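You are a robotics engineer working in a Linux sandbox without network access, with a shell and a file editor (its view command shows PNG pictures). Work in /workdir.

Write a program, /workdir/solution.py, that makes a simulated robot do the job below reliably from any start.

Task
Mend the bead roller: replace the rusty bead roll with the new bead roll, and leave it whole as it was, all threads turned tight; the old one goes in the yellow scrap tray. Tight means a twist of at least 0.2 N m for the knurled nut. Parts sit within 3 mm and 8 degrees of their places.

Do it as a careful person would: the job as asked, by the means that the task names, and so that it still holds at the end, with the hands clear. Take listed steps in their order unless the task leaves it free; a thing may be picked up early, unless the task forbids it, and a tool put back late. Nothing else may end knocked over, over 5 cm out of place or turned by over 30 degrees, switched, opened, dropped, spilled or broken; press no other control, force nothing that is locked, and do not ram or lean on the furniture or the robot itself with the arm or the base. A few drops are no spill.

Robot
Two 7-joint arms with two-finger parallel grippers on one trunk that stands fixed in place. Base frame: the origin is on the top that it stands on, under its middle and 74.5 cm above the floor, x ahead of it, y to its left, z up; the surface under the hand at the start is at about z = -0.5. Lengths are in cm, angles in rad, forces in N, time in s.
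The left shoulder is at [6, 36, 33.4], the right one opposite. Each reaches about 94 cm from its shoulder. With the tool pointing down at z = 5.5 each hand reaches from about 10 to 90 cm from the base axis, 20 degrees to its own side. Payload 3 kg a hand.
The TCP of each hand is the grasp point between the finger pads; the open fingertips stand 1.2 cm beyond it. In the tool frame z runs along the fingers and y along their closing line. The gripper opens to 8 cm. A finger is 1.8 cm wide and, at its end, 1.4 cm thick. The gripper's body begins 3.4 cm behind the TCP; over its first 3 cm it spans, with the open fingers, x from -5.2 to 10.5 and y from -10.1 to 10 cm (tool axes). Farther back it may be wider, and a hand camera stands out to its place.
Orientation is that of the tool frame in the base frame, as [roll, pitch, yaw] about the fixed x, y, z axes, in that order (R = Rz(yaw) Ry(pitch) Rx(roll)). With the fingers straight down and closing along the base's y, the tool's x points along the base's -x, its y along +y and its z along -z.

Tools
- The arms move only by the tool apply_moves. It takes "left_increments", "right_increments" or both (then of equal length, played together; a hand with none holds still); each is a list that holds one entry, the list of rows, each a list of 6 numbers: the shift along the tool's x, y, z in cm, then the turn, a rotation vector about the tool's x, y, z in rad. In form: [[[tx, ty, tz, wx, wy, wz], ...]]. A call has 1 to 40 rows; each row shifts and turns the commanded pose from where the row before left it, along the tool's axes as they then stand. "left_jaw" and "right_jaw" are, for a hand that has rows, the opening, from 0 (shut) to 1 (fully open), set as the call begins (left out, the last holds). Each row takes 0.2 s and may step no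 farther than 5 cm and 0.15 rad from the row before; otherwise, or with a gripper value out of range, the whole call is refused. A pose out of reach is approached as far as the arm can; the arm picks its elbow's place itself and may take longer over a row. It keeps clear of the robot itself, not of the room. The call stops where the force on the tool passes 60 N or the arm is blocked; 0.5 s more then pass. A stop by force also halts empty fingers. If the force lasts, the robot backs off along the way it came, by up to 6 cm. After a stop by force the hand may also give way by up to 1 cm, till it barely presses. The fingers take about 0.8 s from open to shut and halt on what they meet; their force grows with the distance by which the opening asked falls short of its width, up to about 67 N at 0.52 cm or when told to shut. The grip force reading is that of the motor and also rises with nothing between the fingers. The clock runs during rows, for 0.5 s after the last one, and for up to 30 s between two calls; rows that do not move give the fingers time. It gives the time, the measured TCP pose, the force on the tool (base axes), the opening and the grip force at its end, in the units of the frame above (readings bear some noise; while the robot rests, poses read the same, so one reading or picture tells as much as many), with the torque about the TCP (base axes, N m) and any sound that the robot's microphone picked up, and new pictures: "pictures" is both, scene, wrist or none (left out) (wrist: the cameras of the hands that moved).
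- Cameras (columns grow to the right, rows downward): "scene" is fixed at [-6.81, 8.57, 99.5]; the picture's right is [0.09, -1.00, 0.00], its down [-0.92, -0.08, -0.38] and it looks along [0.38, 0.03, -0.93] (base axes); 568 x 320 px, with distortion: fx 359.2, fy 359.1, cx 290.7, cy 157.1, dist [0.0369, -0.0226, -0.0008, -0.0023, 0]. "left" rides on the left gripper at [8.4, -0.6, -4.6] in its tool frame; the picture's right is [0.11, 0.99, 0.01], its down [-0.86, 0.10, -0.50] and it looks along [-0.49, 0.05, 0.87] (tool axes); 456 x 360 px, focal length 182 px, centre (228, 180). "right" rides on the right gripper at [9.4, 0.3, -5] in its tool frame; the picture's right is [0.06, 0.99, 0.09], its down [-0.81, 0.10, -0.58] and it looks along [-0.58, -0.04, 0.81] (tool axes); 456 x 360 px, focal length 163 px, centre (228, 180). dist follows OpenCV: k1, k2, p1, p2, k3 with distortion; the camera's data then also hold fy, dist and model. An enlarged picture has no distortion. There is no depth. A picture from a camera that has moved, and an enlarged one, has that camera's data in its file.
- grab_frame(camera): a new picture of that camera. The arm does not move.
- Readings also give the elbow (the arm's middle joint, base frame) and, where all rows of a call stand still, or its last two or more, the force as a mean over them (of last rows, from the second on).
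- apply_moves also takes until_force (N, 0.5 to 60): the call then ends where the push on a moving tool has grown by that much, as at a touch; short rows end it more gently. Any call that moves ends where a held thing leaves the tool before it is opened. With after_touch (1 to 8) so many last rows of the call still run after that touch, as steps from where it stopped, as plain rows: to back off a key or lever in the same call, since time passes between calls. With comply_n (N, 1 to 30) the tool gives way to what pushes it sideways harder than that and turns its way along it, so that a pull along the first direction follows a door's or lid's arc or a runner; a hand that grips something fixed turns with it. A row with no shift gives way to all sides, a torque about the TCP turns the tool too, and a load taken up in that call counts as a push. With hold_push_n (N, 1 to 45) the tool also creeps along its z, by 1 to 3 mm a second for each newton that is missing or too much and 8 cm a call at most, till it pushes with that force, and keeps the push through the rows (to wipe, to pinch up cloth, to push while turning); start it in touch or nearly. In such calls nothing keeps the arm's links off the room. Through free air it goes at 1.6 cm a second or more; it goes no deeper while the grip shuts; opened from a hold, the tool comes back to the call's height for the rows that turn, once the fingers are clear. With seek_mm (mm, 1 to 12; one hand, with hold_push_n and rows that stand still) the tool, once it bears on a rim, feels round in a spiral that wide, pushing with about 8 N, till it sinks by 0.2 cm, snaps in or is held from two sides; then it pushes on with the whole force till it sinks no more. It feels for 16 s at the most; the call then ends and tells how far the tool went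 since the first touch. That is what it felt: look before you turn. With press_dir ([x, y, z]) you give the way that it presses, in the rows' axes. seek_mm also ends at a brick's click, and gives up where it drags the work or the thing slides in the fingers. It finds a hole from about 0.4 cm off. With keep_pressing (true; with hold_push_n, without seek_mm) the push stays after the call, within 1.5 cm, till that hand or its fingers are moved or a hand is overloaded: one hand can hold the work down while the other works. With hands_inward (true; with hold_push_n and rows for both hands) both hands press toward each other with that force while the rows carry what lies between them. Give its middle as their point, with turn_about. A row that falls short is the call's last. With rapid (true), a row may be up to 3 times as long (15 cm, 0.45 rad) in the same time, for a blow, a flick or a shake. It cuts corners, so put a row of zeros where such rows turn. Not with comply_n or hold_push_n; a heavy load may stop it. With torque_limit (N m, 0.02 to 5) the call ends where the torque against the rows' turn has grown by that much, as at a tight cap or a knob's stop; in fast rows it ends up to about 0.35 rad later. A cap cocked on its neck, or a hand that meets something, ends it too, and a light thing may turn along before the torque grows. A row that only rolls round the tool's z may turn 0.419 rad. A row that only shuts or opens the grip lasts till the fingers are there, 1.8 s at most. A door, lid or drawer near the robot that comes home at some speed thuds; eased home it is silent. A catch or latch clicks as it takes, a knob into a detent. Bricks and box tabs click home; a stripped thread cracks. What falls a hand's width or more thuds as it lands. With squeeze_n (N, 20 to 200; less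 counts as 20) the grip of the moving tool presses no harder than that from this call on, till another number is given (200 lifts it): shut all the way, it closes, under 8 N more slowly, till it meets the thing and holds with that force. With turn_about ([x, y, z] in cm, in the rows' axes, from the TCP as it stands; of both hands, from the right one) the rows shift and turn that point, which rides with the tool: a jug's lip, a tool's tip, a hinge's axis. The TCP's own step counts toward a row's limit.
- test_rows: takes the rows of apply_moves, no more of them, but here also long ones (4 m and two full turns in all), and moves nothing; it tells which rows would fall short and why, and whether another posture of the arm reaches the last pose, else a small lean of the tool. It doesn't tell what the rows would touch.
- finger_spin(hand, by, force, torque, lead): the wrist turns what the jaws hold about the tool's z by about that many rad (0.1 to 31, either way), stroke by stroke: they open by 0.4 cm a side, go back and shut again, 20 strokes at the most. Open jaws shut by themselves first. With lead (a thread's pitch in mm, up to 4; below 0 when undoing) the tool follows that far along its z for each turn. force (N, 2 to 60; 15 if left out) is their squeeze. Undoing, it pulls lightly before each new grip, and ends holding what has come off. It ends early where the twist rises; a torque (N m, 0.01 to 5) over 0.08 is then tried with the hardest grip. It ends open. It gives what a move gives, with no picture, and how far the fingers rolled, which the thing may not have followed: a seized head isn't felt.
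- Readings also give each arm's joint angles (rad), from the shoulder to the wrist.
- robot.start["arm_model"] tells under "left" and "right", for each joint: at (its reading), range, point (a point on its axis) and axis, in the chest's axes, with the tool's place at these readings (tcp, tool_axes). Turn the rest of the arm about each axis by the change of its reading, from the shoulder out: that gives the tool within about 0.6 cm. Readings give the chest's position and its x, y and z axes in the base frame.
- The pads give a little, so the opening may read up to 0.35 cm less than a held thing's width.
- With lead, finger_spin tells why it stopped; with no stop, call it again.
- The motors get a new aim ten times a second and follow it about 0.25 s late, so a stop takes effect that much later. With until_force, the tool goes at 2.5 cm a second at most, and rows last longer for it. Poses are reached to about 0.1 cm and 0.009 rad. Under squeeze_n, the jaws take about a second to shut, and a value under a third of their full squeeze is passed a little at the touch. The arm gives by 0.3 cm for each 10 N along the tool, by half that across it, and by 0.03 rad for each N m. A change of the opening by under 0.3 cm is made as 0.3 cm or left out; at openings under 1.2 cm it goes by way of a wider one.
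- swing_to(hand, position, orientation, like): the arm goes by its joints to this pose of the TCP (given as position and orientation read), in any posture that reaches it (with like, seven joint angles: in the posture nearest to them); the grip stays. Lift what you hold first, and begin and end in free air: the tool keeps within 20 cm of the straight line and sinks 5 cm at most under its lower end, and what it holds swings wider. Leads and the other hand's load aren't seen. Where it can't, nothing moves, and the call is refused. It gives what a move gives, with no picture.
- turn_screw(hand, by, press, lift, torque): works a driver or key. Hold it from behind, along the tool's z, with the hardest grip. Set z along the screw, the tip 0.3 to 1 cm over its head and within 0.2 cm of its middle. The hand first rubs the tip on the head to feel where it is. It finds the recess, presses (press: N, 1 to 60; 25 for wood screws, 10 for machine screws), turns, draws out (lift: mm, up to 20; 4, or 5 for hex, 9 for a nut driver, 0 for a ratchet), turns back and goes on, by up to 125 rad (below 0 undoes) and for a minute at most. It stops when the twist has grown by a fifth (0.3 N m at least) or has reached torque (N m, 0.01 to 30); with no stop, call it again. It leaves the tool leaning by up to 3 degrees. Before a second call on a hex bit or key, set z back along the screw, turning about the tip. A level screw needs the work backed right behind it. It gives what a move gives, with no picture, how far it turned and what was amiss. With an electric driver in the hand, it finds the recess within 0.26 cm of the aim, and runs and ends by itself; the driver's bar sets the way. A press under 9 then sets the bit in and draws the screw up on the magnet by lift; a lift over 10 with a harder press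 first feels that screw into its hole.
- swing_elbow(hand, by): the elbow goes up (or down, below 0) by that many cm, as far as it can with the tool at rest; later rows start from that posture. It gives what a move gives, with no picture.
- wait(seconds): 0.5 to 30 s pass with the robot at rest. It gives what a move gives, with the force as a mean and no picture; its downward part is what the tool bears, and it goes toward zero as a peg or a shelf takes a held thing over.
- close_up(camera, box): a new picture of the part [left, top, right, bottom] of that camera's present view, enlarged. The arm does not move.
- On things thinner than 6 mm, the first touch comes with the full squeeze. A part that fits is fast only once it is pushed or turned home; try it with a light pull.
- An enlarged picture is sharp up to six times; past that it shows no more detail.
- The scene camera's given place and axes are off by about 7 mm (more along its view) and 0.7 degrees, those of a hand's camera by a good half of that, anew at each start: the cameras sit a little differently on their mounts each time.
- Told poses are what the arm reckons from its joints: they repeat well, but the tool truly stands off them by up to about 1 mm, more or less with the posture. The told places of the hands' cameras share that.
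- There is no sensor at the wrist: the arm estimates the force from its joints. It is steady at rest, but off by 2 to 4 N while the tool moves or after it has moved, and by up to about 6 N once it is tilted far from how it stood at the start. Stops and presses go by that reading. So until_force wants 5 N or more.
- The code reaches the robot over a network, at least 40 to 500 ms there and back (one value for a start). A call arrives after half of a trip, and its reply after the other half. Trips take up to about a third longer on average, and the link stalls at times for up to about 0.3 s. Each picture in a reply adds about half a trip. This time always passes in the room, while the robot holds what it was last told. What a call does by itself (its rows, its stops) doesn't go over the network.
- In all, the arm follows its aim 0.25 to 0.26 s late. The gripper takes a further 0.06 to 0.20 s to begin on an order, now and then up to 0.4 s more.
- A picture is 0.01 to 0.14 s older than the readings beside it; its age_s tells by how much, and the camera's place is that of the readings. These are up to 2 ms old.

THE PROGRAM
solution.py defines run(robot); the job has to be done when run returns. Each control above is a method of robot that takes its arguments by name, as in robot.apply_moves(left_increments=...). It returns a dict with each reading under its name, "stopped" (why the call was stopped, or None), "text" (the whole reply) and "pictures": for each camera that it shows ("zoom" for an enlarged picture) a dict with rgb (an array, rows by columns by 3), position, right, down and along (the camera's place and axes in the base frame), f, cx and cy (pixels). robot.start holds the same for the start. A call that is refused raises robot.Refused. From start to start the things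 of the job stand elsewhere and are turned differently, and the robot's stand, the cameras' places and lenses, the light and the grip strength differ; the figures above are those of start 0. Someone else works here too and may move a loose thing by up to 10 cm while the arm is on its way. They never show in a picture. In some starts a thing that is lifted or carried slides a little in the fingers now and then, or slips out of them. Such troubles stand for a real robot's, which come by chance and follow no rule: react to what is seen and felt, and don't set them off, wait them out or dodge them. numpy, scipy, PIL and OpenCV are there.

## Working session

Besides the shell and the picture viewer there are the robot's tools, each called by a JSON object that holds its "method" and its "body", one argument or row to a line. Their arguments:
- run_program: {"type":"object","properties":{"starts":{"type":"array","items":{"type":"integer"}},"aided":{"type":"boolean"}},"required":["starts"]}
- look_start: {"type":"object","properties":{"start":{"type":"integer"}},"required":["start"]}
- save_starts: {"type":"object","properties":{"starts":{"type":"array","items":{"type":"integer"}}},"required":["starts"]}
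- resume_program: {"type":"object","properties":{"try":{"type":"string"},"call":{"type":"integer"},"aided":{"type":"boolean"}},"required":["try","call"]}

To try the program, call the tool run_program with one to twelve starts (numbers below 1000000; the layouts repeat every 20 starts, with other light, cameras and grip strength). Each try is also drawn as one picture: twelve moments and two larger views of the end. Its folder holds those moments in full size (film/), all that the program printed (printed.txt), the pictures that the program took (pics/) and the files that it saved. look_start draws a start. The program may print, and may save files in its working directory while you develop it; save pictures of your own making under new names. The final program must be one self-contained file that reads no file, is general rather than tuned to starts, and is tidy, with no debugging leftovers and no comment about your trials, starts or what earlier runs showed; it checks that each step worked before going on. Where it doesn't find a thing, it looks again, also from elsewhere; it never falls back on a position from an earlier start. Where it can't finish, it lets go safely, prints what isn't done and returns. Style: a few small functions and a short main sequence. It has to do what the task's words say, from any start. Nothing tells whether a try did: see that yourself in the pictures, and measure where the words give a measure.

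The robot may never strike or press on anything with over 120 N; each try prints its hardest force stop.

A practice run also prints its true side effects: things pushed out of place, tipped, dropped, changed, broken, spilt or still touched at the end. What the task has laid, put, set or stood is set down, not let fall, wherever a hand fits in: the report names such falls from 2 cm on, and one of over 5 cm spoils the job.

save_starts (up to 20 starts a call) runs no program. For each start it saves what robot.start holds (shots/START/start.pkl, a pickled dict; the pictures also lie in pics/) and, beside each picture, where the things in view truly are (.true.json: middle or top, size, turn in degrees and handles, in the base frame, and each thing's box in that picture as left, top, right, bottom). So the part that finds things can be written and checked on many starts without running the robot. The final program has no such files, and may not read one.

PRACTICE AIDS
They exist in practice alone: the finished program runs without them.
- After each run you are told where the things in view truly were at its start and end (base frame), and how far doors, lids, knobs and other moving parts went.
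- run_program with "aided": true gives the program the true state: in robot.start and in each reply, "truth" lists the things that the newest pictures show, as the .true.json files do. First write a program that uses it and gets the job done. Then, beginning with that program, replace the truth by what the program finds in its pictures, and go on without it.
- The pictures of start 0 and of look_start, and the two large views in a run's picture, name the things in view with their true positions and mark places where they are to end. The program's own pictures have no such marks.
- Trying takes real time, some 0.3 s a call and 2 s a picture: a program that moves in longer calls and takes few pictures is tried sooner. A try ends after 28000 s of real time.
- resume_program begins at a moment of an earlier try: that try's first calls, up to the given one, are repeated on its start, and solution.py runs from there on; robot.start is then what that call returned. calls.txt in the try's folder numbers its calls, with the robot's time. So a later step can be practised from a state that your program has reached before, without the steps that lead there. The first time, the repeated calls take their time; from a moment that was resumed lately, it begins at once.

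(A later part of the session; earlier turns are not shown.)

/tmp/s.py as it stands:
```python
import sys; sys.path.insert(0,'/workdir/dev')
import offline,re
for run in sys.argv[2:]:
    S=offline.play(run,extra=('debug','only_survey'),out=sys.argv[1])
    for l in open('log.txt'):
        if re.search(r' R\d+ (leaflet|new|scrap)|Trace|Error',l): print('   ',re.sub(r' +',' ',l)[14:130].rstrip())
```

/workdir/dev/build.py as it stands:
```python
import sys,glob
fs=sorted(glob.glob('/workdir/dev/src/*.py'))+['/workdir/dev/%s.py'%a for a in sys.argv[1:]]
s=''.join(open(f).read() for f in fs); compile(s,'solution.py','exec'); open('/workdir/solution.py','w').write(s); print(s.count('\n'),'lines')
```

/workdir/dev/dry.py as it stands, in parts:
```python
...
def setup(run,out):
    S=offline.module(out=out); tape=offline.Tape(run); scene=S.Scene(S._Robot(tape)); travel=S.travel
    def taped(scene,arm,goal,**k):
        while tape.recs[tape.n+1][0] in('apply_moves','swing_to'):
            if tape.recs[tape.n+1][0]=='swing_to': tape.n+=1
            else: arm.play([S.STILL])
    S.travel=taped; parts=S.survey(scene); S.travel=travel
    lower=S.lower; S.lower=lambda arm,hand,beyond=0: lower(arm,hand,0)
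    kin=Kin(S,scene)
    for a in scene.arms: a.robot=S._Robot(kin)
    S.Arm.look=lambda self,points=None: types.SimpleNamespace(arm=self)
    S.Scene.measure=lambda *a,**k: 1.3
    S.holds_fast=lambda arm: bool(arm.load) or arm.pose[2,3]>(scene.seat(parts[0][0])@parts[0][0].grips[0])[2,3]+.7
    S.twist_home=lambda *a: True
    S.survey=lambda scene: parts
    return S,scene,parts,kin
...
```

```bash
cd /workdir && cat dev/src/3_arm.py dev/src/5_moves.py; cat dev/debug.py; cat dev/dryall.sh
```

```text
# ---------------------------------------------------------------- arms

STILL = [0.0] * 6
# Places from which a hand overlooks the table. At the first it is out of the other arm's way.
LOOKOUTS = {"right": [(42, -48, 38), (36, 2, 33), (42, -32, 33)], "left": [(38, 56, 35), (38, 28, 33)]}


class Arm:
    def __init__(self, robot, name):
        self.robot, self.name, self.load = robot, name, None
        self.side = 1 if name == "left" else -1
        self.shoulder = np.add(robot.start["arm_model"][name]["point"][0], robot.start["chest position"])
        self.lookouts = [pointing(at, np.pi, 0.3) for at in LOOKOUTS[name]]
        self.note(robot.start)
        self.told_mounts, self.finger_views, self.beyond_reach = [], [], []
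        self.lens = View(robot.start["pictures"][name], self)
        self.mount = self.told_mounts[0]

    def note(self, reply):
        turn = Rotation.from_euler("xyz", reply[f"{self.name}_orientation"])
        self.pose = pose(reply[f"{self.name}_position"], turn.as_matrix())
        self.opening, self.joints = reply[f"{self.name}_gripper_width"], reply[f"{self.name}_joint angles"]
        self.torque, self.stopped = reply[f"{self.name}_moment"][2], reply.get("stopped") or ""
        self.wound_up = abs(self.joints[2]) > 1.5 or reply[f"{self.name}_elbow"][2] < 46

    def wrist(self, hand):
        """Where the wrist is, from the shoulder, at this pose of the hand."""
        return place(drawn_back(hand, 21)) - self.shoulder

    def forearm(self, hands):
        """Two points on the forearm for each of these poses of the hand."""
        return self.shoulder + self.wrist(hands)[:, None] * [(0.85, 0.85, 1), (0.7, 0.7, 1)] + [(0, 0, 0), (0, 0, 6)]

    def bearing(self, hand):
        return np.arctan2(self.wrist(hand)[..., 1], self.wrist(hand)[..., 0])

    def twist(self, hand):
        """How far the last joint stands from the middle of its range at this pose of the hand."""
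        return wrap(heading(hand) - self.bearing(hand) - np.pi + self.side * np.pi / 4)

    def strain(self, hand):
        """Zero where the arm has room to spare at this pose of the hand, and about one at the end of its range."""
        wrist, slant = self.wrist(hand), hand[..., :2, 2]
        outward = np.sum(slant * unit(wrist[..., :2]), axis=-1)
        excess = [(33 - norm(wrist[..., :2])) / 3, (norm(wrist) - 72) / 6, (-self.side * wrist[..., 1] - 66) / 4,
                  (abs(self.twist(hand)) + lean(hand) - 2.1) / 0.6,
                  (outward + norm(slant) ** 2 - outward ** 2 - 0.1) / 0.3]
        for foot, room in ((self.shoulder * (1, -1, 1), 28), (np.zeros(3), 17)):
            excess += [(room - norm((place(drawn_back(hand, by)) - foot)[..., :2])) / 4 for by in (5, 21)]
        for missed in self.beyond_reach:
            fingers = norm(place(hand - missed)) + 2 * norm(np.cross(hand[..., :3, 1], missed[:3, 1]))
            excess += [2 - norm(wrist - self.wrist(missed)) / 2, 2 - fingers]
        return np.max(excess, axis=0).clip(0)

    def upright_at(self, spots, twist=0.0):
        """Hand poses at the spots, with the fingers straight down and the last joint at that twist."""
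        return np.array([pointing(at, twist - self.twist(pointing(at, 0))) for at in spots])

    def path(self, start, goal, stride=4.0, bow=0.0):
        """Hand poses from start to goal, turning the way that the wrist has room for. bow bends the line aside."""
        a, b = place(start), place(goal)
        swing = self.twist(goal) - self.twist(start) + self.bearing(goal) - self.bearing(start)
        tip = turn_of(inv(level(a, swing) @ start) @ goal)
        aside = bow * unit(np.cross(b - a, (0, 0, 1)))
        n = int(np.ceil(max(np.hypot(norm(b - a), np.pi * bow) / stride, (abs(swing) + norm(tip)) / 0.145) - 1e-3))
        return [pose(a + t * (b - a) + np.sin(np.pi * t) * aside,
                     (level(a, t * swing) @ start @ pose(turn=t * tip))[:3, :3]) for t in np.arange(1, n + 1) / n]

    def play(self, rows, opening=None, **options):
        """Runs the rows, and tells whether they ran to their end."""
        if opening is not None:
            options[f"{self.name}_jaw"] = float(min(opening / 8, 1))
        for n in range(0, max(len(rows), 1), 40):
            self.note(self.robot.apply_moves(**{f"{self.name}_increments": [rows[n:n + 40] or [STILL]]}, **options))
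            if self.stopped:
                break
        if self.load and (self.opening < 0.4 or "left the tool" in self.stopped):
            part = self.unload()
            part.lose()
            raise Trouble(f"the {part.name} slipped out of the fingers")
        return not self.stopped

    def unload(self, carrier=None):
        part, self.load = self.load, None
        part.put(part.pose, carrier)
        return part

    def follow(self, poses, **options):
        poses = poses and self.path(self.pose, poses[0])[:-1] + poses
        steps = [inv(a) @ b for a, b in zip([self.pose] + poses, poses)]
        return self.play([np.append(place(step), turn_of(step)).round(5).tolist() for step in steps], **options)

    def move(self, goal, stride=4.0, **options):
        return self.follow(self.path(self.pose, goal, stride), **options)

    def rise_to(self, height):
        if self.pose[2, 3] < height - 0.5:
            self.move(raised(self.pose, height - self.pose[2, 3]))

    def unwind(self):
        """Swings the shoulder and the elbow back to their plain posture, high over the table."""
        self.rise_to(34)
        plain = [float(self.bearing(self.pose)), 0, 0, self.joints[3], 0, 1, self.joints[6]]
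        if self.pose[2, 3] > 20:
            with contextlib.suppress(self.robot.Refused):
                self.note(self.robot.swing_to(
                    hand=self.name, position=[*self.pose[:2, 3].tolist(), 34], like=plain,
                    orientation=Rotation.from_matrix(self.pose[:3, :3]).as_euler("xyz").tolist()))

    def look(self, points=None):
        """A picture, enlarged to these points if any are given."""
        if points is None:
            view = View(self.robot.grab_frame(camera=self.name)["pictures"][self.name], self)
        else:
            size = self.lens.size
            pixels = self.lens.pixels(apply(inv(self.pose @ self.mount), points)).clip(0, size)
            low, high = pixels.min(axis=0), pixels.max(axis=0)
            half = size / 2 * np.clip(max((high - low + 30) / size), 0.25, 1)
            middle = np.clip((low + high) / 2, half, size - half)
            part = [int(v) for v in (*(middle - half), *(middle + half))]
            view = View(self.robot.close_up(camera=self.name, box=part)["pictures"]["zoom"], self)
        self.pose = view.hand
        return view


# ---------------------------------------------------------------- getting about and looking

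RISES = (0, 2.5, 5, 8, 12, 17, 23, 30)
SEARCH = ((30, 5), (38, -22), (38, 36), (18, 12), (58, -25), (58, 48))
# How a part may slide and pivot between the fingers, and shifts that leave a long part looking much the same.
SLIPS = [pose((0, 0, slide), (0, side * pivot, 0))
         for pivot in (0.07, 0.15, 0.25, 0.4, 0.55) for side in (-1, 1) for slide in (0, 0.4)]
LENGTHWISE = [(side * far, 0, 0) for far in range(1, 10) for side in (-1, 1)]


def cheapest(prices, surcharge):
    """The least sum of price and surcharge, and its index. Only surcharges that may matter are worked out."""
    best = np.inf, 0
    for n in np.argsort(prices)[:600]:
        if prices[n] < best[0]:
            best = min(best, (prices[n] + surcharge(n), n))
    return best


def hand_points(opening, load=None):
    """Points on the hand and on what it holds, in tool axes."""
    held = [apply(load.local, load.skin)] if load else []
    return np.vstack([HAND_SKIN] + [apply(jaw, FINGER_SKIN) for jaw in jaws(opening)] + held)


def crowding(scene, points, margin, but=None):
    """Zero where the points keep the margin from the table and from all things but one, and one where they touch."""
    return max(0, 1 - scene.clearance(points.reshape(-1, 3), [but]) / margin) ** 2


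def clear_way(scene, arm, goal, points):
    """Hand poses along the lowest way to the goal on which these points of the hand keep clear of things."""
    def way(rise, descent, bow):
        up = raised(arm.pose, rise)
        return np.array([up, *arm.path(up, raised(goal, descent), bow=bow)])

    def risk(hands):
        return 30 * arm.strain(hands).max() ** 2 + 200 * crowding(scene, apply(hands, points), 3, arm.load)

    shapes = box(RISES, RISES, (0, 6, -6, 12, -12))
    up, *across = hands = way(*shapes[cheapest(abs(shapes).sum(axis=1), lambda n: risk(way(*shapes[n])))[1]])
    return arm.path(arm.pose, up) + across + arm.path(hands[-1], goal)


def travel(scene, arm, goal, **options):
    """Takes the hand to the goal, with the other arm out of the way and, unless it carries a part, in plain posture."""
    if scene.at_work is not arm:
        travel(scene, scene.at_work, scene.at_work.lookouts[0])
        scene.at_work = arm
    points = hand_points(max(arm.opening, options.get("opening", 0)), arm.load)[::2]
    if crowding(scene, apply(goal, points), 0.5, arm.load):
        options["until_force"] = 15
    if arm.follow(clear_way(scene, arm, goal, points), **options) and arm.wound_up and not arm.load:
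        arm.unwind()
        arm.follow(clear_way(scene, arm, goal, points), **options)
    if arm.stopped or norm(arm.wrist(arm.pose) - arm.wrist(goal)) > 1.5:
        arm.beyond_reach += [goal, arm.pose]
        arm.move(pose(6 * unit(place(arm.lookouts[0] - arm.pose))) @ arm.pose, stride=1, until_force=9)
        arm.unwind()
        raise Trouble(f"the {arm.name} arm has not got all the way")


def look_round(scene, over, points=None):
    """Views from all round, with the hand as near to that place as it can be, and zooms on the points."""
    arm, views, shifts = scene.arms[int(over[1] > 28)], [], np.arange(-12, 13, 4)
    spots = over + box(shifts, shifts, RISES)
    for twist, back in ((0, 8), (-2, 0), (0, 0), (2, 0)):
        hands = arm.upright_at(spots, twist) @ pose((-back, 0, 0))
        prices = norm(spots - over) + 20 * arm.strain(hands) ** 2
        _, best = cheapest(prices, lambda n: 200 * crowding(scene, apply(hands[n], hand_points(5)), 4))
        travel(scene, arm, hands[best], opening=5)
        views.append(arm.look())
        if points is not None:
            views[-1].zoom = arm.look(points)
    return views


def inspect(scene, thing, guess):
    """Looks closely at where the thing is guessed to be, and tells whether it is there."""
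    middle, reach = apply(guess, thing.middle), thing.span / 2 + 1.5
    top = apply(guess, thing.corners)[:, 2].max()
    views = look_round(scene, np.append(middle[:2], top + (8 if thing.small else 14)), middle + box(reach, reach, 2.5))
    guesses = [T for T in scene.guesses(views, thing) if norm(place(T) - place(guess)) < reach + 2]
    sized = thing is scene.frame and scene.home is not None
    leeway = TUMBLED if isinstance(thing, Part) else SHIFTED if sized else UNSIZED
    return scene.recognise(views, thing, guesses[:1 if thing.small else 4] or [guess], leeway, 0.9)


def find(scene, thing):
    """Looks for the thing from above where the hand is, then from elsewhere."""
    scene.at_work.rise_to(24)
    thing.lose()
    for x, y in (scene.at_work.pose[:2, 3], *SEARCH):
        for guess in list(scene.guesses(look_round(scene, np.array([x, y, 28])), thing)):
            if inspect(scene, thing, guess):
                if thing.last_seen is not None and np.cos(heading(thing.pose) - heading(thing.last_seen)) < 0:
                    thing.put(thing.pose @ level((0, 0, 0), np.pi))
                if isinstance(thing, Part) and -0.3 < scene.over_seat(thing) < thing.depth + 0.3:
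                    thing.put(thing.pose, scene.frame)
                return
    raise Trouble(f"the {thing.name} is nowhere to be seen")


def confirm(scene, thing, view):
    """Measures the thing from where the hand is. Gives how well it fits about where it was, or zero."""
    arm, was, is_part = view.arm, thing.local, isinstance(thing, Part)
    leeway = {arm: HELD, scene.frame: SEATED}.get(thing.carrier, LOOSE) if is_part else STANDING
    if thing.small:
        view.zoom = arm.look(apply(thing.pose, thing.corners))
    tries = [(was, leeway, NEAR), (was, np.multiply(leeway, 3), WIDE)]
    tries += [(slip @ was, leeway, NEAR) for slip in SLIPS if thing is arm.load]
    if is_part and not (thing.small or thing.carrier is scene.frame):
        tries += [(was @ pose(shift), np.multiply(leeway, 3), WIDE) for shift in LENGTHWISE]
    merit, best = 0, was
    for start, *search in tries:
        thing.local = start
        score = scene.measure([view], thing, *search)
        if score > merit + 0.03:
            merit, best = score, thing.local
        if merit > WELL_BORNE_OUT * is_part:
            break
    thing.local = best
    return merit


def check(scene, *things):
    """Measures the things. One that has gone is found anew, and the step has to begin again."""
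    view = scene.at_work.look()
    for thing in things:
        was, there = place(thing.pose), confirm(scene, thing, view)
        if not there and thing is not view.arm.load:
            find(scene, thing)
        if not there or norm(place(thing.pose) - was) > 1.5:
            raise Trouble(f"the {thing.name} was not where it had been")


def overlook(scene):
    """Takes both hands over the table, calibrates their cameras and finds the large things. Gives the views."""
    right, left = scene.arms
    views = []
    for arm in scene.arms:
        arm.rise_to(35)
    for arm, lookout, opening in ((right, 2, 8), (left, 1, 8), (left, 0, 3), (right, 1, 3)):
        scene.at_work = arm
        arm.move(arm.lookouts[lookout], opening=opening)
        views.append(arm.look())
        arm.finger_views.append(arm.look(apply(arm.pose, box(1, opening / 2 + 1.6, (-2, TIP)))))
    for arm in scene.arms:
        calibrate_on_fingers(arm)
    for view in views:
        scene.note_mat(view)
    for thing in scene.things[:4]:
        guesses = list(scene.guesses(views, thing))
        if guesses and not scene.recognise(views, thing, guesses, UNSIZED):
            thing.put(guesses[0])
    return views


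def size_up(scene):
    """Looks at the roller from all round. Finds the height of the table, and gives the size of the roller."""
    frame = scene.frame
    views = look_round(scene, apply(frame.pose, (0, 0, 18)), apply(frame.pose, frame.corners))
    frame.reshape([piece * frame.span / 20 for piece in FRAME + [BAR[0] + (0, 0, 9.4)]])
    if not scene.measure(views, frame, UNSIZED[:7] + (0,), WIDE):
        frame.lose()
        raise Trouble("the bead roller was not where it had been")
    calibrate_on_frame(frame, scene.at_work, [view.zoom for view in views])
    frame.reshape([piece * frame.span / 20 for piece in FRAME])
    scene.height, scene.home = frame.pose[2, 3], frame.pose
    for thing in set(scene.stands) & set(scene.known()):
        thing.put(raised(thing.pose, scene.height - thing.pose[2, 3]))
    return frame.span / 20


# ================================================================ debugging wrapper (development only)
import time as _time, pickle as _pickle, traceback as _tb, os as _os
np.set_printoptions(precision=2, suppress=True, linewidth=200)
_D = dict(clock=0, calls=0, truth=[], n=0, depth=0, pics=0, quiet=0, shares=[])
_LOG = open('log.txt', 'w'); _REC = open('replies.pkl', 'wb')
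def _log(*a):
    print('%6.1f %3d' % (_D['clock'], _D['calls']), ' ' * _D['depth'], *a, file=_LOG, flush=True)
_NAMES = {'bead roller': 'bead roller frame', 'keeper': 'bearing keeper', 'rusty roll': 'rusty bead roll', 'new roll': 'new bead roll', 'leaflet': 'bead roller leaflet'}
def _err(thing):
    if thing.lost: return 'lost'
    c = apply(thing.pose, thing.middle)
    ts = [t for t in _D['truth'] if t['name'] == _NAMES.get(thing.name, thing.name) and 'centre' in t]
    if not ts: return 'at %s' % c
    t = min(ts, key=lambda t: norm(c - t['centre']))
    return 'ERR %s yaw %.0f tilt %s/%.0f' % (c - t['centre'], np.degrees(wrap(2 * (heading(thing.pose) - np.radians(t['yaw']))) / 2), t['tilt'], np.degrees(tilt(thing.pose)))
def _record(k, kw, r):
    r = dict(r); r['pictures'] = {c: {a: b for a, b in p.items() if a != 'rgb'} for c, p in (r.get('pictures') or {}).items()}
    _pickle.dump((k, kw, r), _REC); _REC.flush()
class _Robot:
    def __init__(s, r): s.r = r; s.start = r.start; s.Refused = r.Refused; _record('start', {}, r.start)
    def __getattr__(s, k):
        f = getattr(s.r, k)
        def g(**kw):
            try: r = f(**kw)
            except s.Refused as e:
                _log('!! REFUSED', k, e); _record(k, kw, dict(refused=str(e))); raise
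            _record(k, kw, r); _D['calls'] += 1; _D['clock'] = r.get('clock', _D['clock'])
            if r.get('pictures'):
                _D['pics'] += 1; names = {t['name'] for t in r.get('truth') or []}
                _D['truth'] = (r.get('truth') or []) + [t for t in _D['truth'] if t['name'] not in names]
            else:
                h = kw.get('hand') or ('left' if 'left_increments' in kw else 'right')
                if h + '_position' in r:
                    rows = kw.get(h + '_increments', [[]])[0]
                    _log('.', k[:6], h[0], len(rows), {a: (round(b, 2) if isinstance(b, float) else b) for a, b in kw.items() if 'incr' not in a and a not in ('hand', 'turn_about', 'position', 'orientation', 'like')} or '', np.array(r[h + '_position']), 'F', np.array(r[h + '_ft_force']), 'Mz', r[h + '_moment'][2], 'w', r[h + '_gripper_width'], 'q', np.array(r[h + '_joint angles']), (r['stopped'] or '')[:150], *[l for l in r['text'].split('\n') if 'sound' in l or 'heard' in l or 'short' in l])
            return r
        return g
def _trace(name):
    f = globals()[name]
    def g(*a, **k):
        _log('>', name, *[x.name for x in a if isinstance(x, (Thing, Arm))]); _D['depth'] += 1
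        try:
            r = f(*a, **k)
            if isinstance(r, (bool, float, np.floating, np.bool_)): _log('=', name, round(float(r), 3))
            return r
        except Trouble as t:
            if not hasattr(t, 'told'): t.told = 1; _log('!! TROUBLE', t)
            raise
        finally: _D['depth'] -= 1
    g.__name__ = name; globals()[name] = g
for _n in 'overlook size_up withdraw unscrew lay_aside scrap fit start_thread screw_on find inspect turn_over put_on_mat reach_for lift lower holds_fast guide_in twist_home slide_roller drag_out'.split():
    if _n in globals(): _trace(_n)
_share = share
def share(*a):
    r = _share(*a); _D['shares'] = _D['shares'][-1:] + [r]; return r
_edge_votes = edge_votes
def edge_votes(view, things, which):
    _D['last'] = _D.get('last', [])[-3:] + [(view, things)]; return _edge_votes(view, things, which)
def _overlay(pairs, name):
    ims = []
    for view, things in pairs:
        im = (255 * (view.rgb / 255.) ** 0.7).astype(np.uint8)
        pts, nr = edge_points(view, things, 0, 3) if things else ([], [])
        if len(pts):
            px = view.pixels(apply(things[0][1], pts)); g, w = nearest_edges(view, px, nr, 3)
            for p, ok in zip(px.round().astype(int), (abs(g) < 1.2) & (w > 0.2)): im[p[1], p[0]] = (0, 255, 0) if ok else (255, 0, 0)
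        ims.append(cv2.resize(im, (456, 360), interpolation=cv2.INTER_AREA) if len(pairs) > 1 else im)
    cv2.imwrite(name, np.hstack(ims)[..., ::-1], [cv2.IMWRITE_JPEG_QUALITY, 92])
_measure = Scene.measure
def _m(self, views, thing, leeway, reaches=NEAR):
    before = thing.local.copy(); t = _time.process_time()
    ok = _measure(self, views, thing, leeway, reaches)
    if _D['quiet']:
        _D['tries'].append((round(float(ok), 2), np.array(_D['shares']), _err(thing))); return ok
    d = inv(before) @ thing.local; _D['n'] += 1
    _log('m%03d' % _D['n'], thing.name, 'OK' if ok else 'NO', getattr(thing.carrier, 'name', '-')[:5], 'sc', np.array(_D['shares']), 'd', place(thing.local) - place(before), np.round(turn_of(d), 3).tolist(), _err(thing), '%.1fs' % (_time.process_time() - t))
    _overlay(_D['last'][-len(views):], 'm%03d.jpg' % _D['n'])
    return ok
Scene.measure = _m
_recognise = Scene.recognise
def _r(self, views, thing, guesses, *a):
    t = _time.process_time(); _D['quiet'] += 1; _D['tries'] = []
    try: ok = _recognise(self, views, thing, guesses, *a)
    finally: _D['quiet'] -= 1
    _D['n'] += 1; tries = sorted(_D['tries'], key=lambda x: -x[1] @ (1, .45))
    _log('R%03d' % _D['n'], thing.name, 'OK' if ok else 'NO', len(guesses), len(tries), _err(thing), '%.1fs' % (_time.process_time() - t), *['%s' % x[1] for x in tries[:3]])
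    _overlay([(v.zoom, [] if thing.lost else [(thing.solids, v.zoom.from_base @ thing.pose)] + self.in_the_way(v.zoom, [thing])) for v in views], 'm%03d.jpg' % _D['n'])
    return ok
Scene.recognise = _r
_confirm = confirm
def confirm(scene, thing, view):
    before = thing.local.copy(); t = _time.process_time(); _D['quiet'] += 1; _D['tries'] = []
    try: ok = _confirm(scene, thing, view)
    finally: _D['quiet'] -= 1
    _D['n'] += 1; k = [n for n, x in enumerate(_D['tries']) if x[0] == round(float(ok), 2)][0]; d = inv(before) @ thing.local
    _log('m%03d' % _D['n'], thing.name, 'OK' if ok else 'NO', getattr(thing.carrier, 'name', '-')[:5], 'sc', _D['tries'][k][1], 'd', place(thing.local) - place(before), np.round(turn_of(d), 3).tolist(), _err(thing), '#%d' % k, '%.1fs' % (_time.process_time() - t))
    _overlay([(view.zoom, [(thing.solids, scene.seen_pose(view.zoom, thing))] + scene.in_the_way(view.zoom, [thing]))], 'm%03d.jpg' % _D['n'])
    return ok
_choose = choose_grip
def choose_grip(scene, part, *a, **k):
    t = _time.process_time(); cost, arm, grip = _choose(scene, part, *a, **k); h = part.pose @ grip
    _log('grip %.1f' % cost, arm.name, place(h), 'in part', place(grip), 'lean %.2f twist %.2f strain %.2f clear %.2f' % (lean(h), arm.twist(h), arm.strain(h), scene.clearance(apply(h, hand_points(part.width + SLACK)), [part])), '%.1fs' % (_time.process_time() - t))
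    return cost, arm, grip
_scene_init = Scene.__init__
def _i(self, robot):
    _D['scene'] = self; _scene_init(self, robot)
Scene.__init__ = _i
_run = run
def run(robot):
    t = _time.time()
    try: _run(_Robot(robot))
    except Exception: _log(_tb.format_exc()); print(_tb.format_exc()[-200:])
    print('clock %.0f calls %d pics %d real %.0f cpu %.0f' % (_D['clock'], _D['calls'], _D['pics'], _time.time() - t, _time.process_time()))
cd /workdir; (python3 dev/dry.py off 034_start60 034_start61 034_start62 034_start63 034_start64 034_start65 034_start66 034_start67 034_start68 034_start69 > /tmp/d1.txt 2>&1 &  python3 dev/dry.py off2 034_start70 034_start71 035_start72 035_start73 035_start74 035_start75 035_start76 035_start77 035_start78 035_start79 > /tmp/d2.txt 2>&1; wait); cat /tmp/d1.txt /tmp/d2.txt | sed 's/  */ /g' | tail -${1:-20}
```

```bash
cd /workdir && sed -i 's/^    S.Scene.measure=lambda \*a,\*\*k: 1.3/    S.Scene.measure=lambda *a,**k: 1.3; S.confirm=lambda *a: 1.3/' dev/dry.py && grep -n "confirm" dev/dry.py; time python3 dev/dry.py off 037_start96 037_start91 037_start90 2>&1 | tail
```

```text
32:    S.Scene.measure=lambda *a,**k: 1.3; S.confirm=lambda *a: 1.3
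037_start96 3.0r 4.7l 2.5r 0.2r 0.2r 0.2r 5.4l 23.1l 4.0l 0.1r 1.4r 0.2r 2.9l 3.9l 0.7r 1.7r 0.1r | knu[39 42] knu[18 -3] bri[ 45 -39] kee[27  0] kee[33 24] new[36 54] | clear (1.24, 0.0, 192) strain (2.14, 1.22, 118)
037_start91 11.1r 1.3r 2.1r 0.1r 0.1r 0.1r 3.0r 5.8l 3.9l 0.1r 0.1r 0.1r 0.0r 2.1r 0.0r 1.7r 0.1r | knu[36  0] knu[33 24] bri[ 51 -30] kee[36  9] kee[39 18] new[48 51] | clear (1.43, 0.0, 166) strain (3.01, 0.64, 222)
037_start90 1.3r 1.8r 0.2r 0.2r 0.2r 4.1l 4.6l 0.2r 0.2r 0.2r 0.0r 2.1r 0.0r 1.9r | knu[33 27] knu[18  3] bri[ 48 -24] kee[39 -3] kee[15  9] | clear (1.3, 0.0, 151) strain (3.01, 0.4, 96)
real	2m39.428s
user	3m16.864s
sys	0m2.107s
```

```bash
cd /workdir && cat dev/src/4_scene.py
```

```text
# ---------------------------------------------------------------- what is where

# How far a thing is likely to be off: shift (3), turn (3), size, and length against width.
UNSIZED = (0.6, 0.6, 0.3, 0, 0, 0.08, 0.05, 0.03)
SHIFTED = (0.6, 0.6, 0.05, 0, 0, 0.08, 0, 0)
TUMBLED = (0.6, 0.6, 0.4, 0.12, 0.12, 0.12, 0, 0)
STANDING = (0.2, 0.2, 0.03, 0, 0, 0.03, 0, 0)
LOOSE = (0.3, 0.3, 0.06, 0.005, 0.03, 0.05, 0, 0)
SEATED = (0.03, 0.03, 0.15, 0.005, 0.005, 0.03, 0, 0)
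HELD = (0.15, 0.015, 0.15, 0.005, 0.05, 0.005, 0, 0)
WIDE, NEAR = (1, 0.8, 0.6, 0.45, 0.3, 0.2, 0.12, 0.08), (0.4, 0.3, 0.2, 0.12, 0.08)
BORNE_OUT, WELL_BORNE_OUT = 0.75, 1.36


def stretching(change):
    return 1 + change[6] + change[7] * np.array([1, -1, 0])


def spread(spots, yaws, T):
    """The pose T, turned by each of the yaws and shifted to each of the spots."""
    poses = np.tile([level((0, 0, 0), yaw) @ T for yaw in yaws], (len(spots), 1, 1))
    poses[:, :3, 3] += np.repeat(spots, len(yaws), axis=0)
    return poses


class Scene:
    """What is known about the arms and the things on the table."""

    def __init__(self, robot):
        self.arms = [Arm(robot, "right"), Arm(robot, "left")]
        self.at_work = self.arms[0]
        self.frame = Thing("bead roller", "teal", FRAME + [BAR[0] + (0, 0, 9.4)])
        self.tray = Thing("scrap tray", "brass", TRAY)
        self.rest = Thing("roll rest", "wood", REST)
        self.leaflet = Leaflet("leaflet", "grey", LEAFLET)
        self.stands = [self.frame, self.tray, self.rest]
        self.things = self.stands + [self.leaflet, Thing("trunk", "grey", TRUNK)]
        self.things[-1].put(pose())
        self.height, self.home = 0.0, None
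        self.bare = np.zeros(len(TABLE), bool)

    def known(self, but=()):
        return [thing for thing in self.things if not thing.lost and thing not in but]

    def in_the_way(self, view, but=()):
        others = [(thing.solids, self.seen_pose(view, thing)) for thing in self.known(but)]
        return others + [*itertools.chain(*view.own_hand(view.arm.mount))]

    @staticmethod
    def seen_pose(view, thing):
        return inv(view.arm.mount) @ thing.local if thing.carrier is view.arm else view.from_base @ thing.pose

    def floor(self, points):
        """The points, set down on the table or on a plate that stands there."""
        points = points * (1, 1, 0) + (0, 0, self.height)
        for thing in set(self.stands) & set(self.known()):
            plate = thing.solids[0]
            over = plate.distance(apply(inv(thing.pose), points) * (1, 1, 0)) < 0.01
            points[over, 2] = apply(thing.pose, plate.points)[:, 2].max()
        return points

    def clearance(self, points, but=()):
        return min(points[:, 2].min() - self.height, *(thing.gaps(points).min() for thing in self.known(but)))

    def seat(self, part):
        return self.frame.pose @ part.seat

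    def over_seat(self, part):
        """How high the part stands over its seat, if it is in line with it."""
        off = inv(self.seat(part)) @ part.pose
        turned = min(norm(turn_of(off @ turn @ flip)) for turn in part.turns for flip in jaws(0))
        return off[2, 3] if norm(off[:2, 3]) < 0.3 and turned < (0.3 if part.small else 0.1) else np.inf

    def note_mat(self, view):
        """Marks where the view shows the bare mat."""
        points = TABLE + (0, 0, self.height)
        bare, in_view = view.shows(["mat"], points)
        seen = apply(view.from_base, points)
        in_view &= (bare | ~hidden(seen, self.in_the_way(view), 0.7)) & (norm(seen) < 2 * view.told[2, 3])
        self.bare[in_view] = bare[in_view]
        taken = np.pad(cv2.medianBlur(np.uint8(self.bare).reshape(len(AHEAD), -1), 5)[1:-1, 1:-1], 1).ravel() == 0
        self.room = cKDTree(TABLE[taken]).query(TABLE)[0]
        self.table = Solid((TABLE[self.room > 2.5, None] + box(2.5, 2.5, 99)).reshape(-1, 3))

    def spots_for(self, thing):
        """Where the thing may have come to lie: anywhere on the table, and a part also up on the frame."""
        spots = self.floor(TABLE[(TABLE % (1 + (thing.span > 14)) == 0).all(axis=1)])
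        if not isinstance(thing, Part):
            return spots
        on_frame = spots[self.frame.gaps(spots) < 0.1]
        return np.vstack([spots] + [on_frame + (0, 0, z) for z in range(1, 11)])

    def specks_in_tray(self, views):
        """The spots over the tray's floor that show dark lines, the only sign of a part of the tray's own colour."""
        x, y, _ = self.tray.corners[-1] - 1
        spots, count = apply(self.tray.pose, box(np.arange(-x, x, 0.2), np.arange(-y, y, 0.2), [1.4])), 0
        for view in views:
            others = [(thing.solids[thing is self.tray:], self.seen_pose(view, thing)) for thing in self.known()]
            lines = cv2.morphologyEx(view.tone[..., 1], cv2.MORPH_BLACKHAT, np.ones((5, 5))) > 0.5
            count += view.shows([self.tray.colour], spots, view.without(view.labels * lines, others))[0]
        return np.repeat(spots, count, axis=0)

    def guesses(self, views, thing):
        """The few poses that best explain those patches of the thing's colour that no known thing explains."""
        if thing.small and not self.tray.lost:
            specks = self.specks_in_tray(views)
            cluster = max((specks[norm(specks - speck) < 1.8] for speck in specks), key=len, default=())
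            if len(cluster) > 60:
                yield pose(self.floor(cluster).mean(axis=0))
        alike = [other for other in self.known([thing]) if other.colour == thing.colour]
        labels = {view: view.without(view.labels, [(other.solids, self.seen_pose(view, other)) for other in alike])
                  for view in views}
        spots, reach = self.spots_for(thing), thing.span / 6
        spots = spots[np.any([view.shows([thing.colour], spots + shift, labels[view])[0] for view in views
                              for shift in box((-reach, 0, reach), (-reach, 0, reach), [1])], axis=0)]
        yaws = np.arange(0, 2 * np.pi, 1.2 if thing.small else min(np.pi / 10, 5 / thing.span))
        poses = np.vstack([spread(spots, yaws, lie) for lie in thing.lies[:1 if thing.small else 4]])
        poses = poses[self.table.distance(apply(poses, [thing.middle])[:, 0]) < -thing.span / 10]
        merit = np.concatenate([colour_scores(labels, thing, batch) for batch in np.array_split(poses, 8)])
        merit *= 1 - 0.2 * tilt(poses)
        for _ in range(4):
            if merit.max(initial=0) > 0.2:
                best = poses[merit.argmax()]
                merit[norm(place(poses) - place(best)) < 2.5] = 0
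                yield best

    def snap(self, views, things, pivot, steps, yaws):
        """Slides and turns the first thing, which carries the others, to where their edges lie on the most contrast."""
        moves, merit = spread(pivot + box(steps, steps, [0]), yaws, pose(-pivot)), 0
        for view, thing in itertools.product(views, things):
            seen = [(thing.solids, view.from_base @ thing.pose), *self.in_the_way(view, [thing])]
            merit += edge_scores(view.zoom, seen, moves, (steps[1] - steps[0]) * 0.7)
        things[0].put(moves[merit.argmax()] @ things[0].pose)

    def measure(self, views, thing, leeway, reaches=NEAR):
        """Fits the thing to the views, if their edges and colours bear it out. Gives how well they do, or zero."""
        centre = level(apply(thing.pose, thing.middle * (0, 0, thing.small)), heading(thing.pose))
        pivot = thing.local if isinstance(thing.carrier, Arm) else inv(centre) @ thing.pose
        zooms = [view.zoom for view in views]
        around = {view: self.in_the_way(view, [thing]) for view in views + zooms}
        axes = {view: self.seen_pose(view, thing) @ inv(pivot) for view in around}

        def seen(change, view):
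            return axes[view] @ pose(change[:3], change[3:6]) @ pivot @ np.diag([*stretching(change), 1])

        change = match(zooms, lambda by, view: ([(thing.solids, seen(by, view))], around[view]), leeway, reaches)
        edges = [edge_votes(view, [(thing.solids, seen(change, view)), *around[view]], 0) for view in zooms]
        colours = [colour_votes(view, thing.colour, apply(seen(change, view), thing.marks()[0]), around[view])
                   for view in views]
        merit = share(edges, 0.35) + 0.45 * share(colours, 1)
        if merit < BORNE_OUT:
            return 0
        thing.local = thing.local @ inv(pivot) @ pose(change[:3], change[3:6]) @ pivot
        if change[6]:
            thing.stretch(stretching(change))
        return merit

    def recognise(self, views, thing, guesses, leeway, least=BORNE_OUT):
        """Puts the thing where it best fits the views, starting from the guesses. Tells whether it fits anywhere."""
        if thing.small:
            spots = [place(guess) for guess in guesses]
            guesses = [T for lie in thing.lies for T in spread(spots, np.arange(10) * np.pi / 5, lie)]
        shape = [solid.points for solid in thing.solids]
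        steps = np.linspace(-1, 1, 7 if thing.small else 13) * (0.8 + thing.span / 12)
        yaws = np.linspace(-0.3, 0.3, 5 if thing.small else 15)
        found = [(least, None, shape)]
        for guess in guesses:
            thing.put(guess)
            self.snap(views, [thing], apply(guess, thing.middle * (0, 0, 1)), steps, yaws)
            merit = self.measure(views, thing, leeway, WIDE)
            if isinstance(thing, Part):
                body = apply(thing.pose, np.vstack([thing.points, (thing.skin + thing.middle) / 2]))
                merit += min(0, self.clearance(body, [thing, self.leaflet]) + 0.15)
            found.append((merit, thing.pose, [solid.points for solid in thing.solids]))
            if leeway[6]:
                thing.reshape(shape)
        _, best, shape = max(found, key=lambda option: option[0])
        thing.put(best)
        thing.reshape(shape)
        return not thing.lost


def calibrate_on_fingers(arm):
    """Finds how the camera truly sits on the hand, from where it sees the fingers."""
    views = arm.finger_views = arm.finger_views[-2:]

    def improved(mount, leeway, reaches):
        change = match(views, lambda change, view: view.own_hand(mount @ pose(change[:3], change[3:])), leeway, reaches)
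        return mount @ pose(change[:3], change[3:])

    def merit(mount):
        return share([edge_votes(view, sum(view.own_hand(mount), []), n) for view in views for n in (0, 1)], 0)

    steps = np.linspace(-1.2, 1.2, 7)
    tries = []
    for shift in sorted(box(steps, steps, 1.5 * steps), key=lambda shift: norm(shift * (1, 1, 0.7))):
        mount = improved(arm.mount @ pose(shift), [0.5] * 3 + [0] * 3, (0.3, 0.25, 0.2, 0.1))
        if merit(mount) > 0.3:
            tries.append(improved(mount, [0.5] * 3 + [0.004] * 3, (0.15, 0.1, 0.06, 0.04)))
            if merit(tries[-1]) > 0.7:
                break
    if max(map(merit, tries), default=0) < 0.5:
        raise Trouble(f"the {arm.name} camera does not show its fingers clearly")
    arm.mount = max(tries, key=merit)


def calibrate_on_frame(frame, arm, views):
    """Measures the size and height of the roller together with the camera's seat, from views all round it."""
    def changed(change):
        return arm.mount @ pose(change[:3], change[3:6]), frame.pose @ level(change[6:9], change[9])

    def model(change, view):
        mount, T = changed(change)
        fingers, hand = view.own_hand(mount)
        if view in arm.finger_views:
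            return fingers, hand
        sag = pose(change[11:].reshape(-1, 3)[views.index(view)])
        return [(frame.solids, inv(sag @ view.hand @ mount) @ T @ np.diag([1 + change[10]] * 3 + [1]))], fingers + hand

    leeway = [0.1] * 3 + [0.004] * 3 + [0.5, 0.5, 0.5, 0.03, 0.02] + [0.02] * 3 * len(views)
    change = match(arm.finger_views + views, model, leeway, NEAR + (0.05,))
    arm.mount, frame.local = changed(change)
    frame.stretch(1 + change[10])
```

```bash
cd /workdir && cp -r dev/src dev/src_v7 && python3 dev/build.py debug && python3 -c "import ast;ast.parse(open('solution.py').read())" && wc -l solution.py
```

```text
1701 lines
1701 solution.py
```

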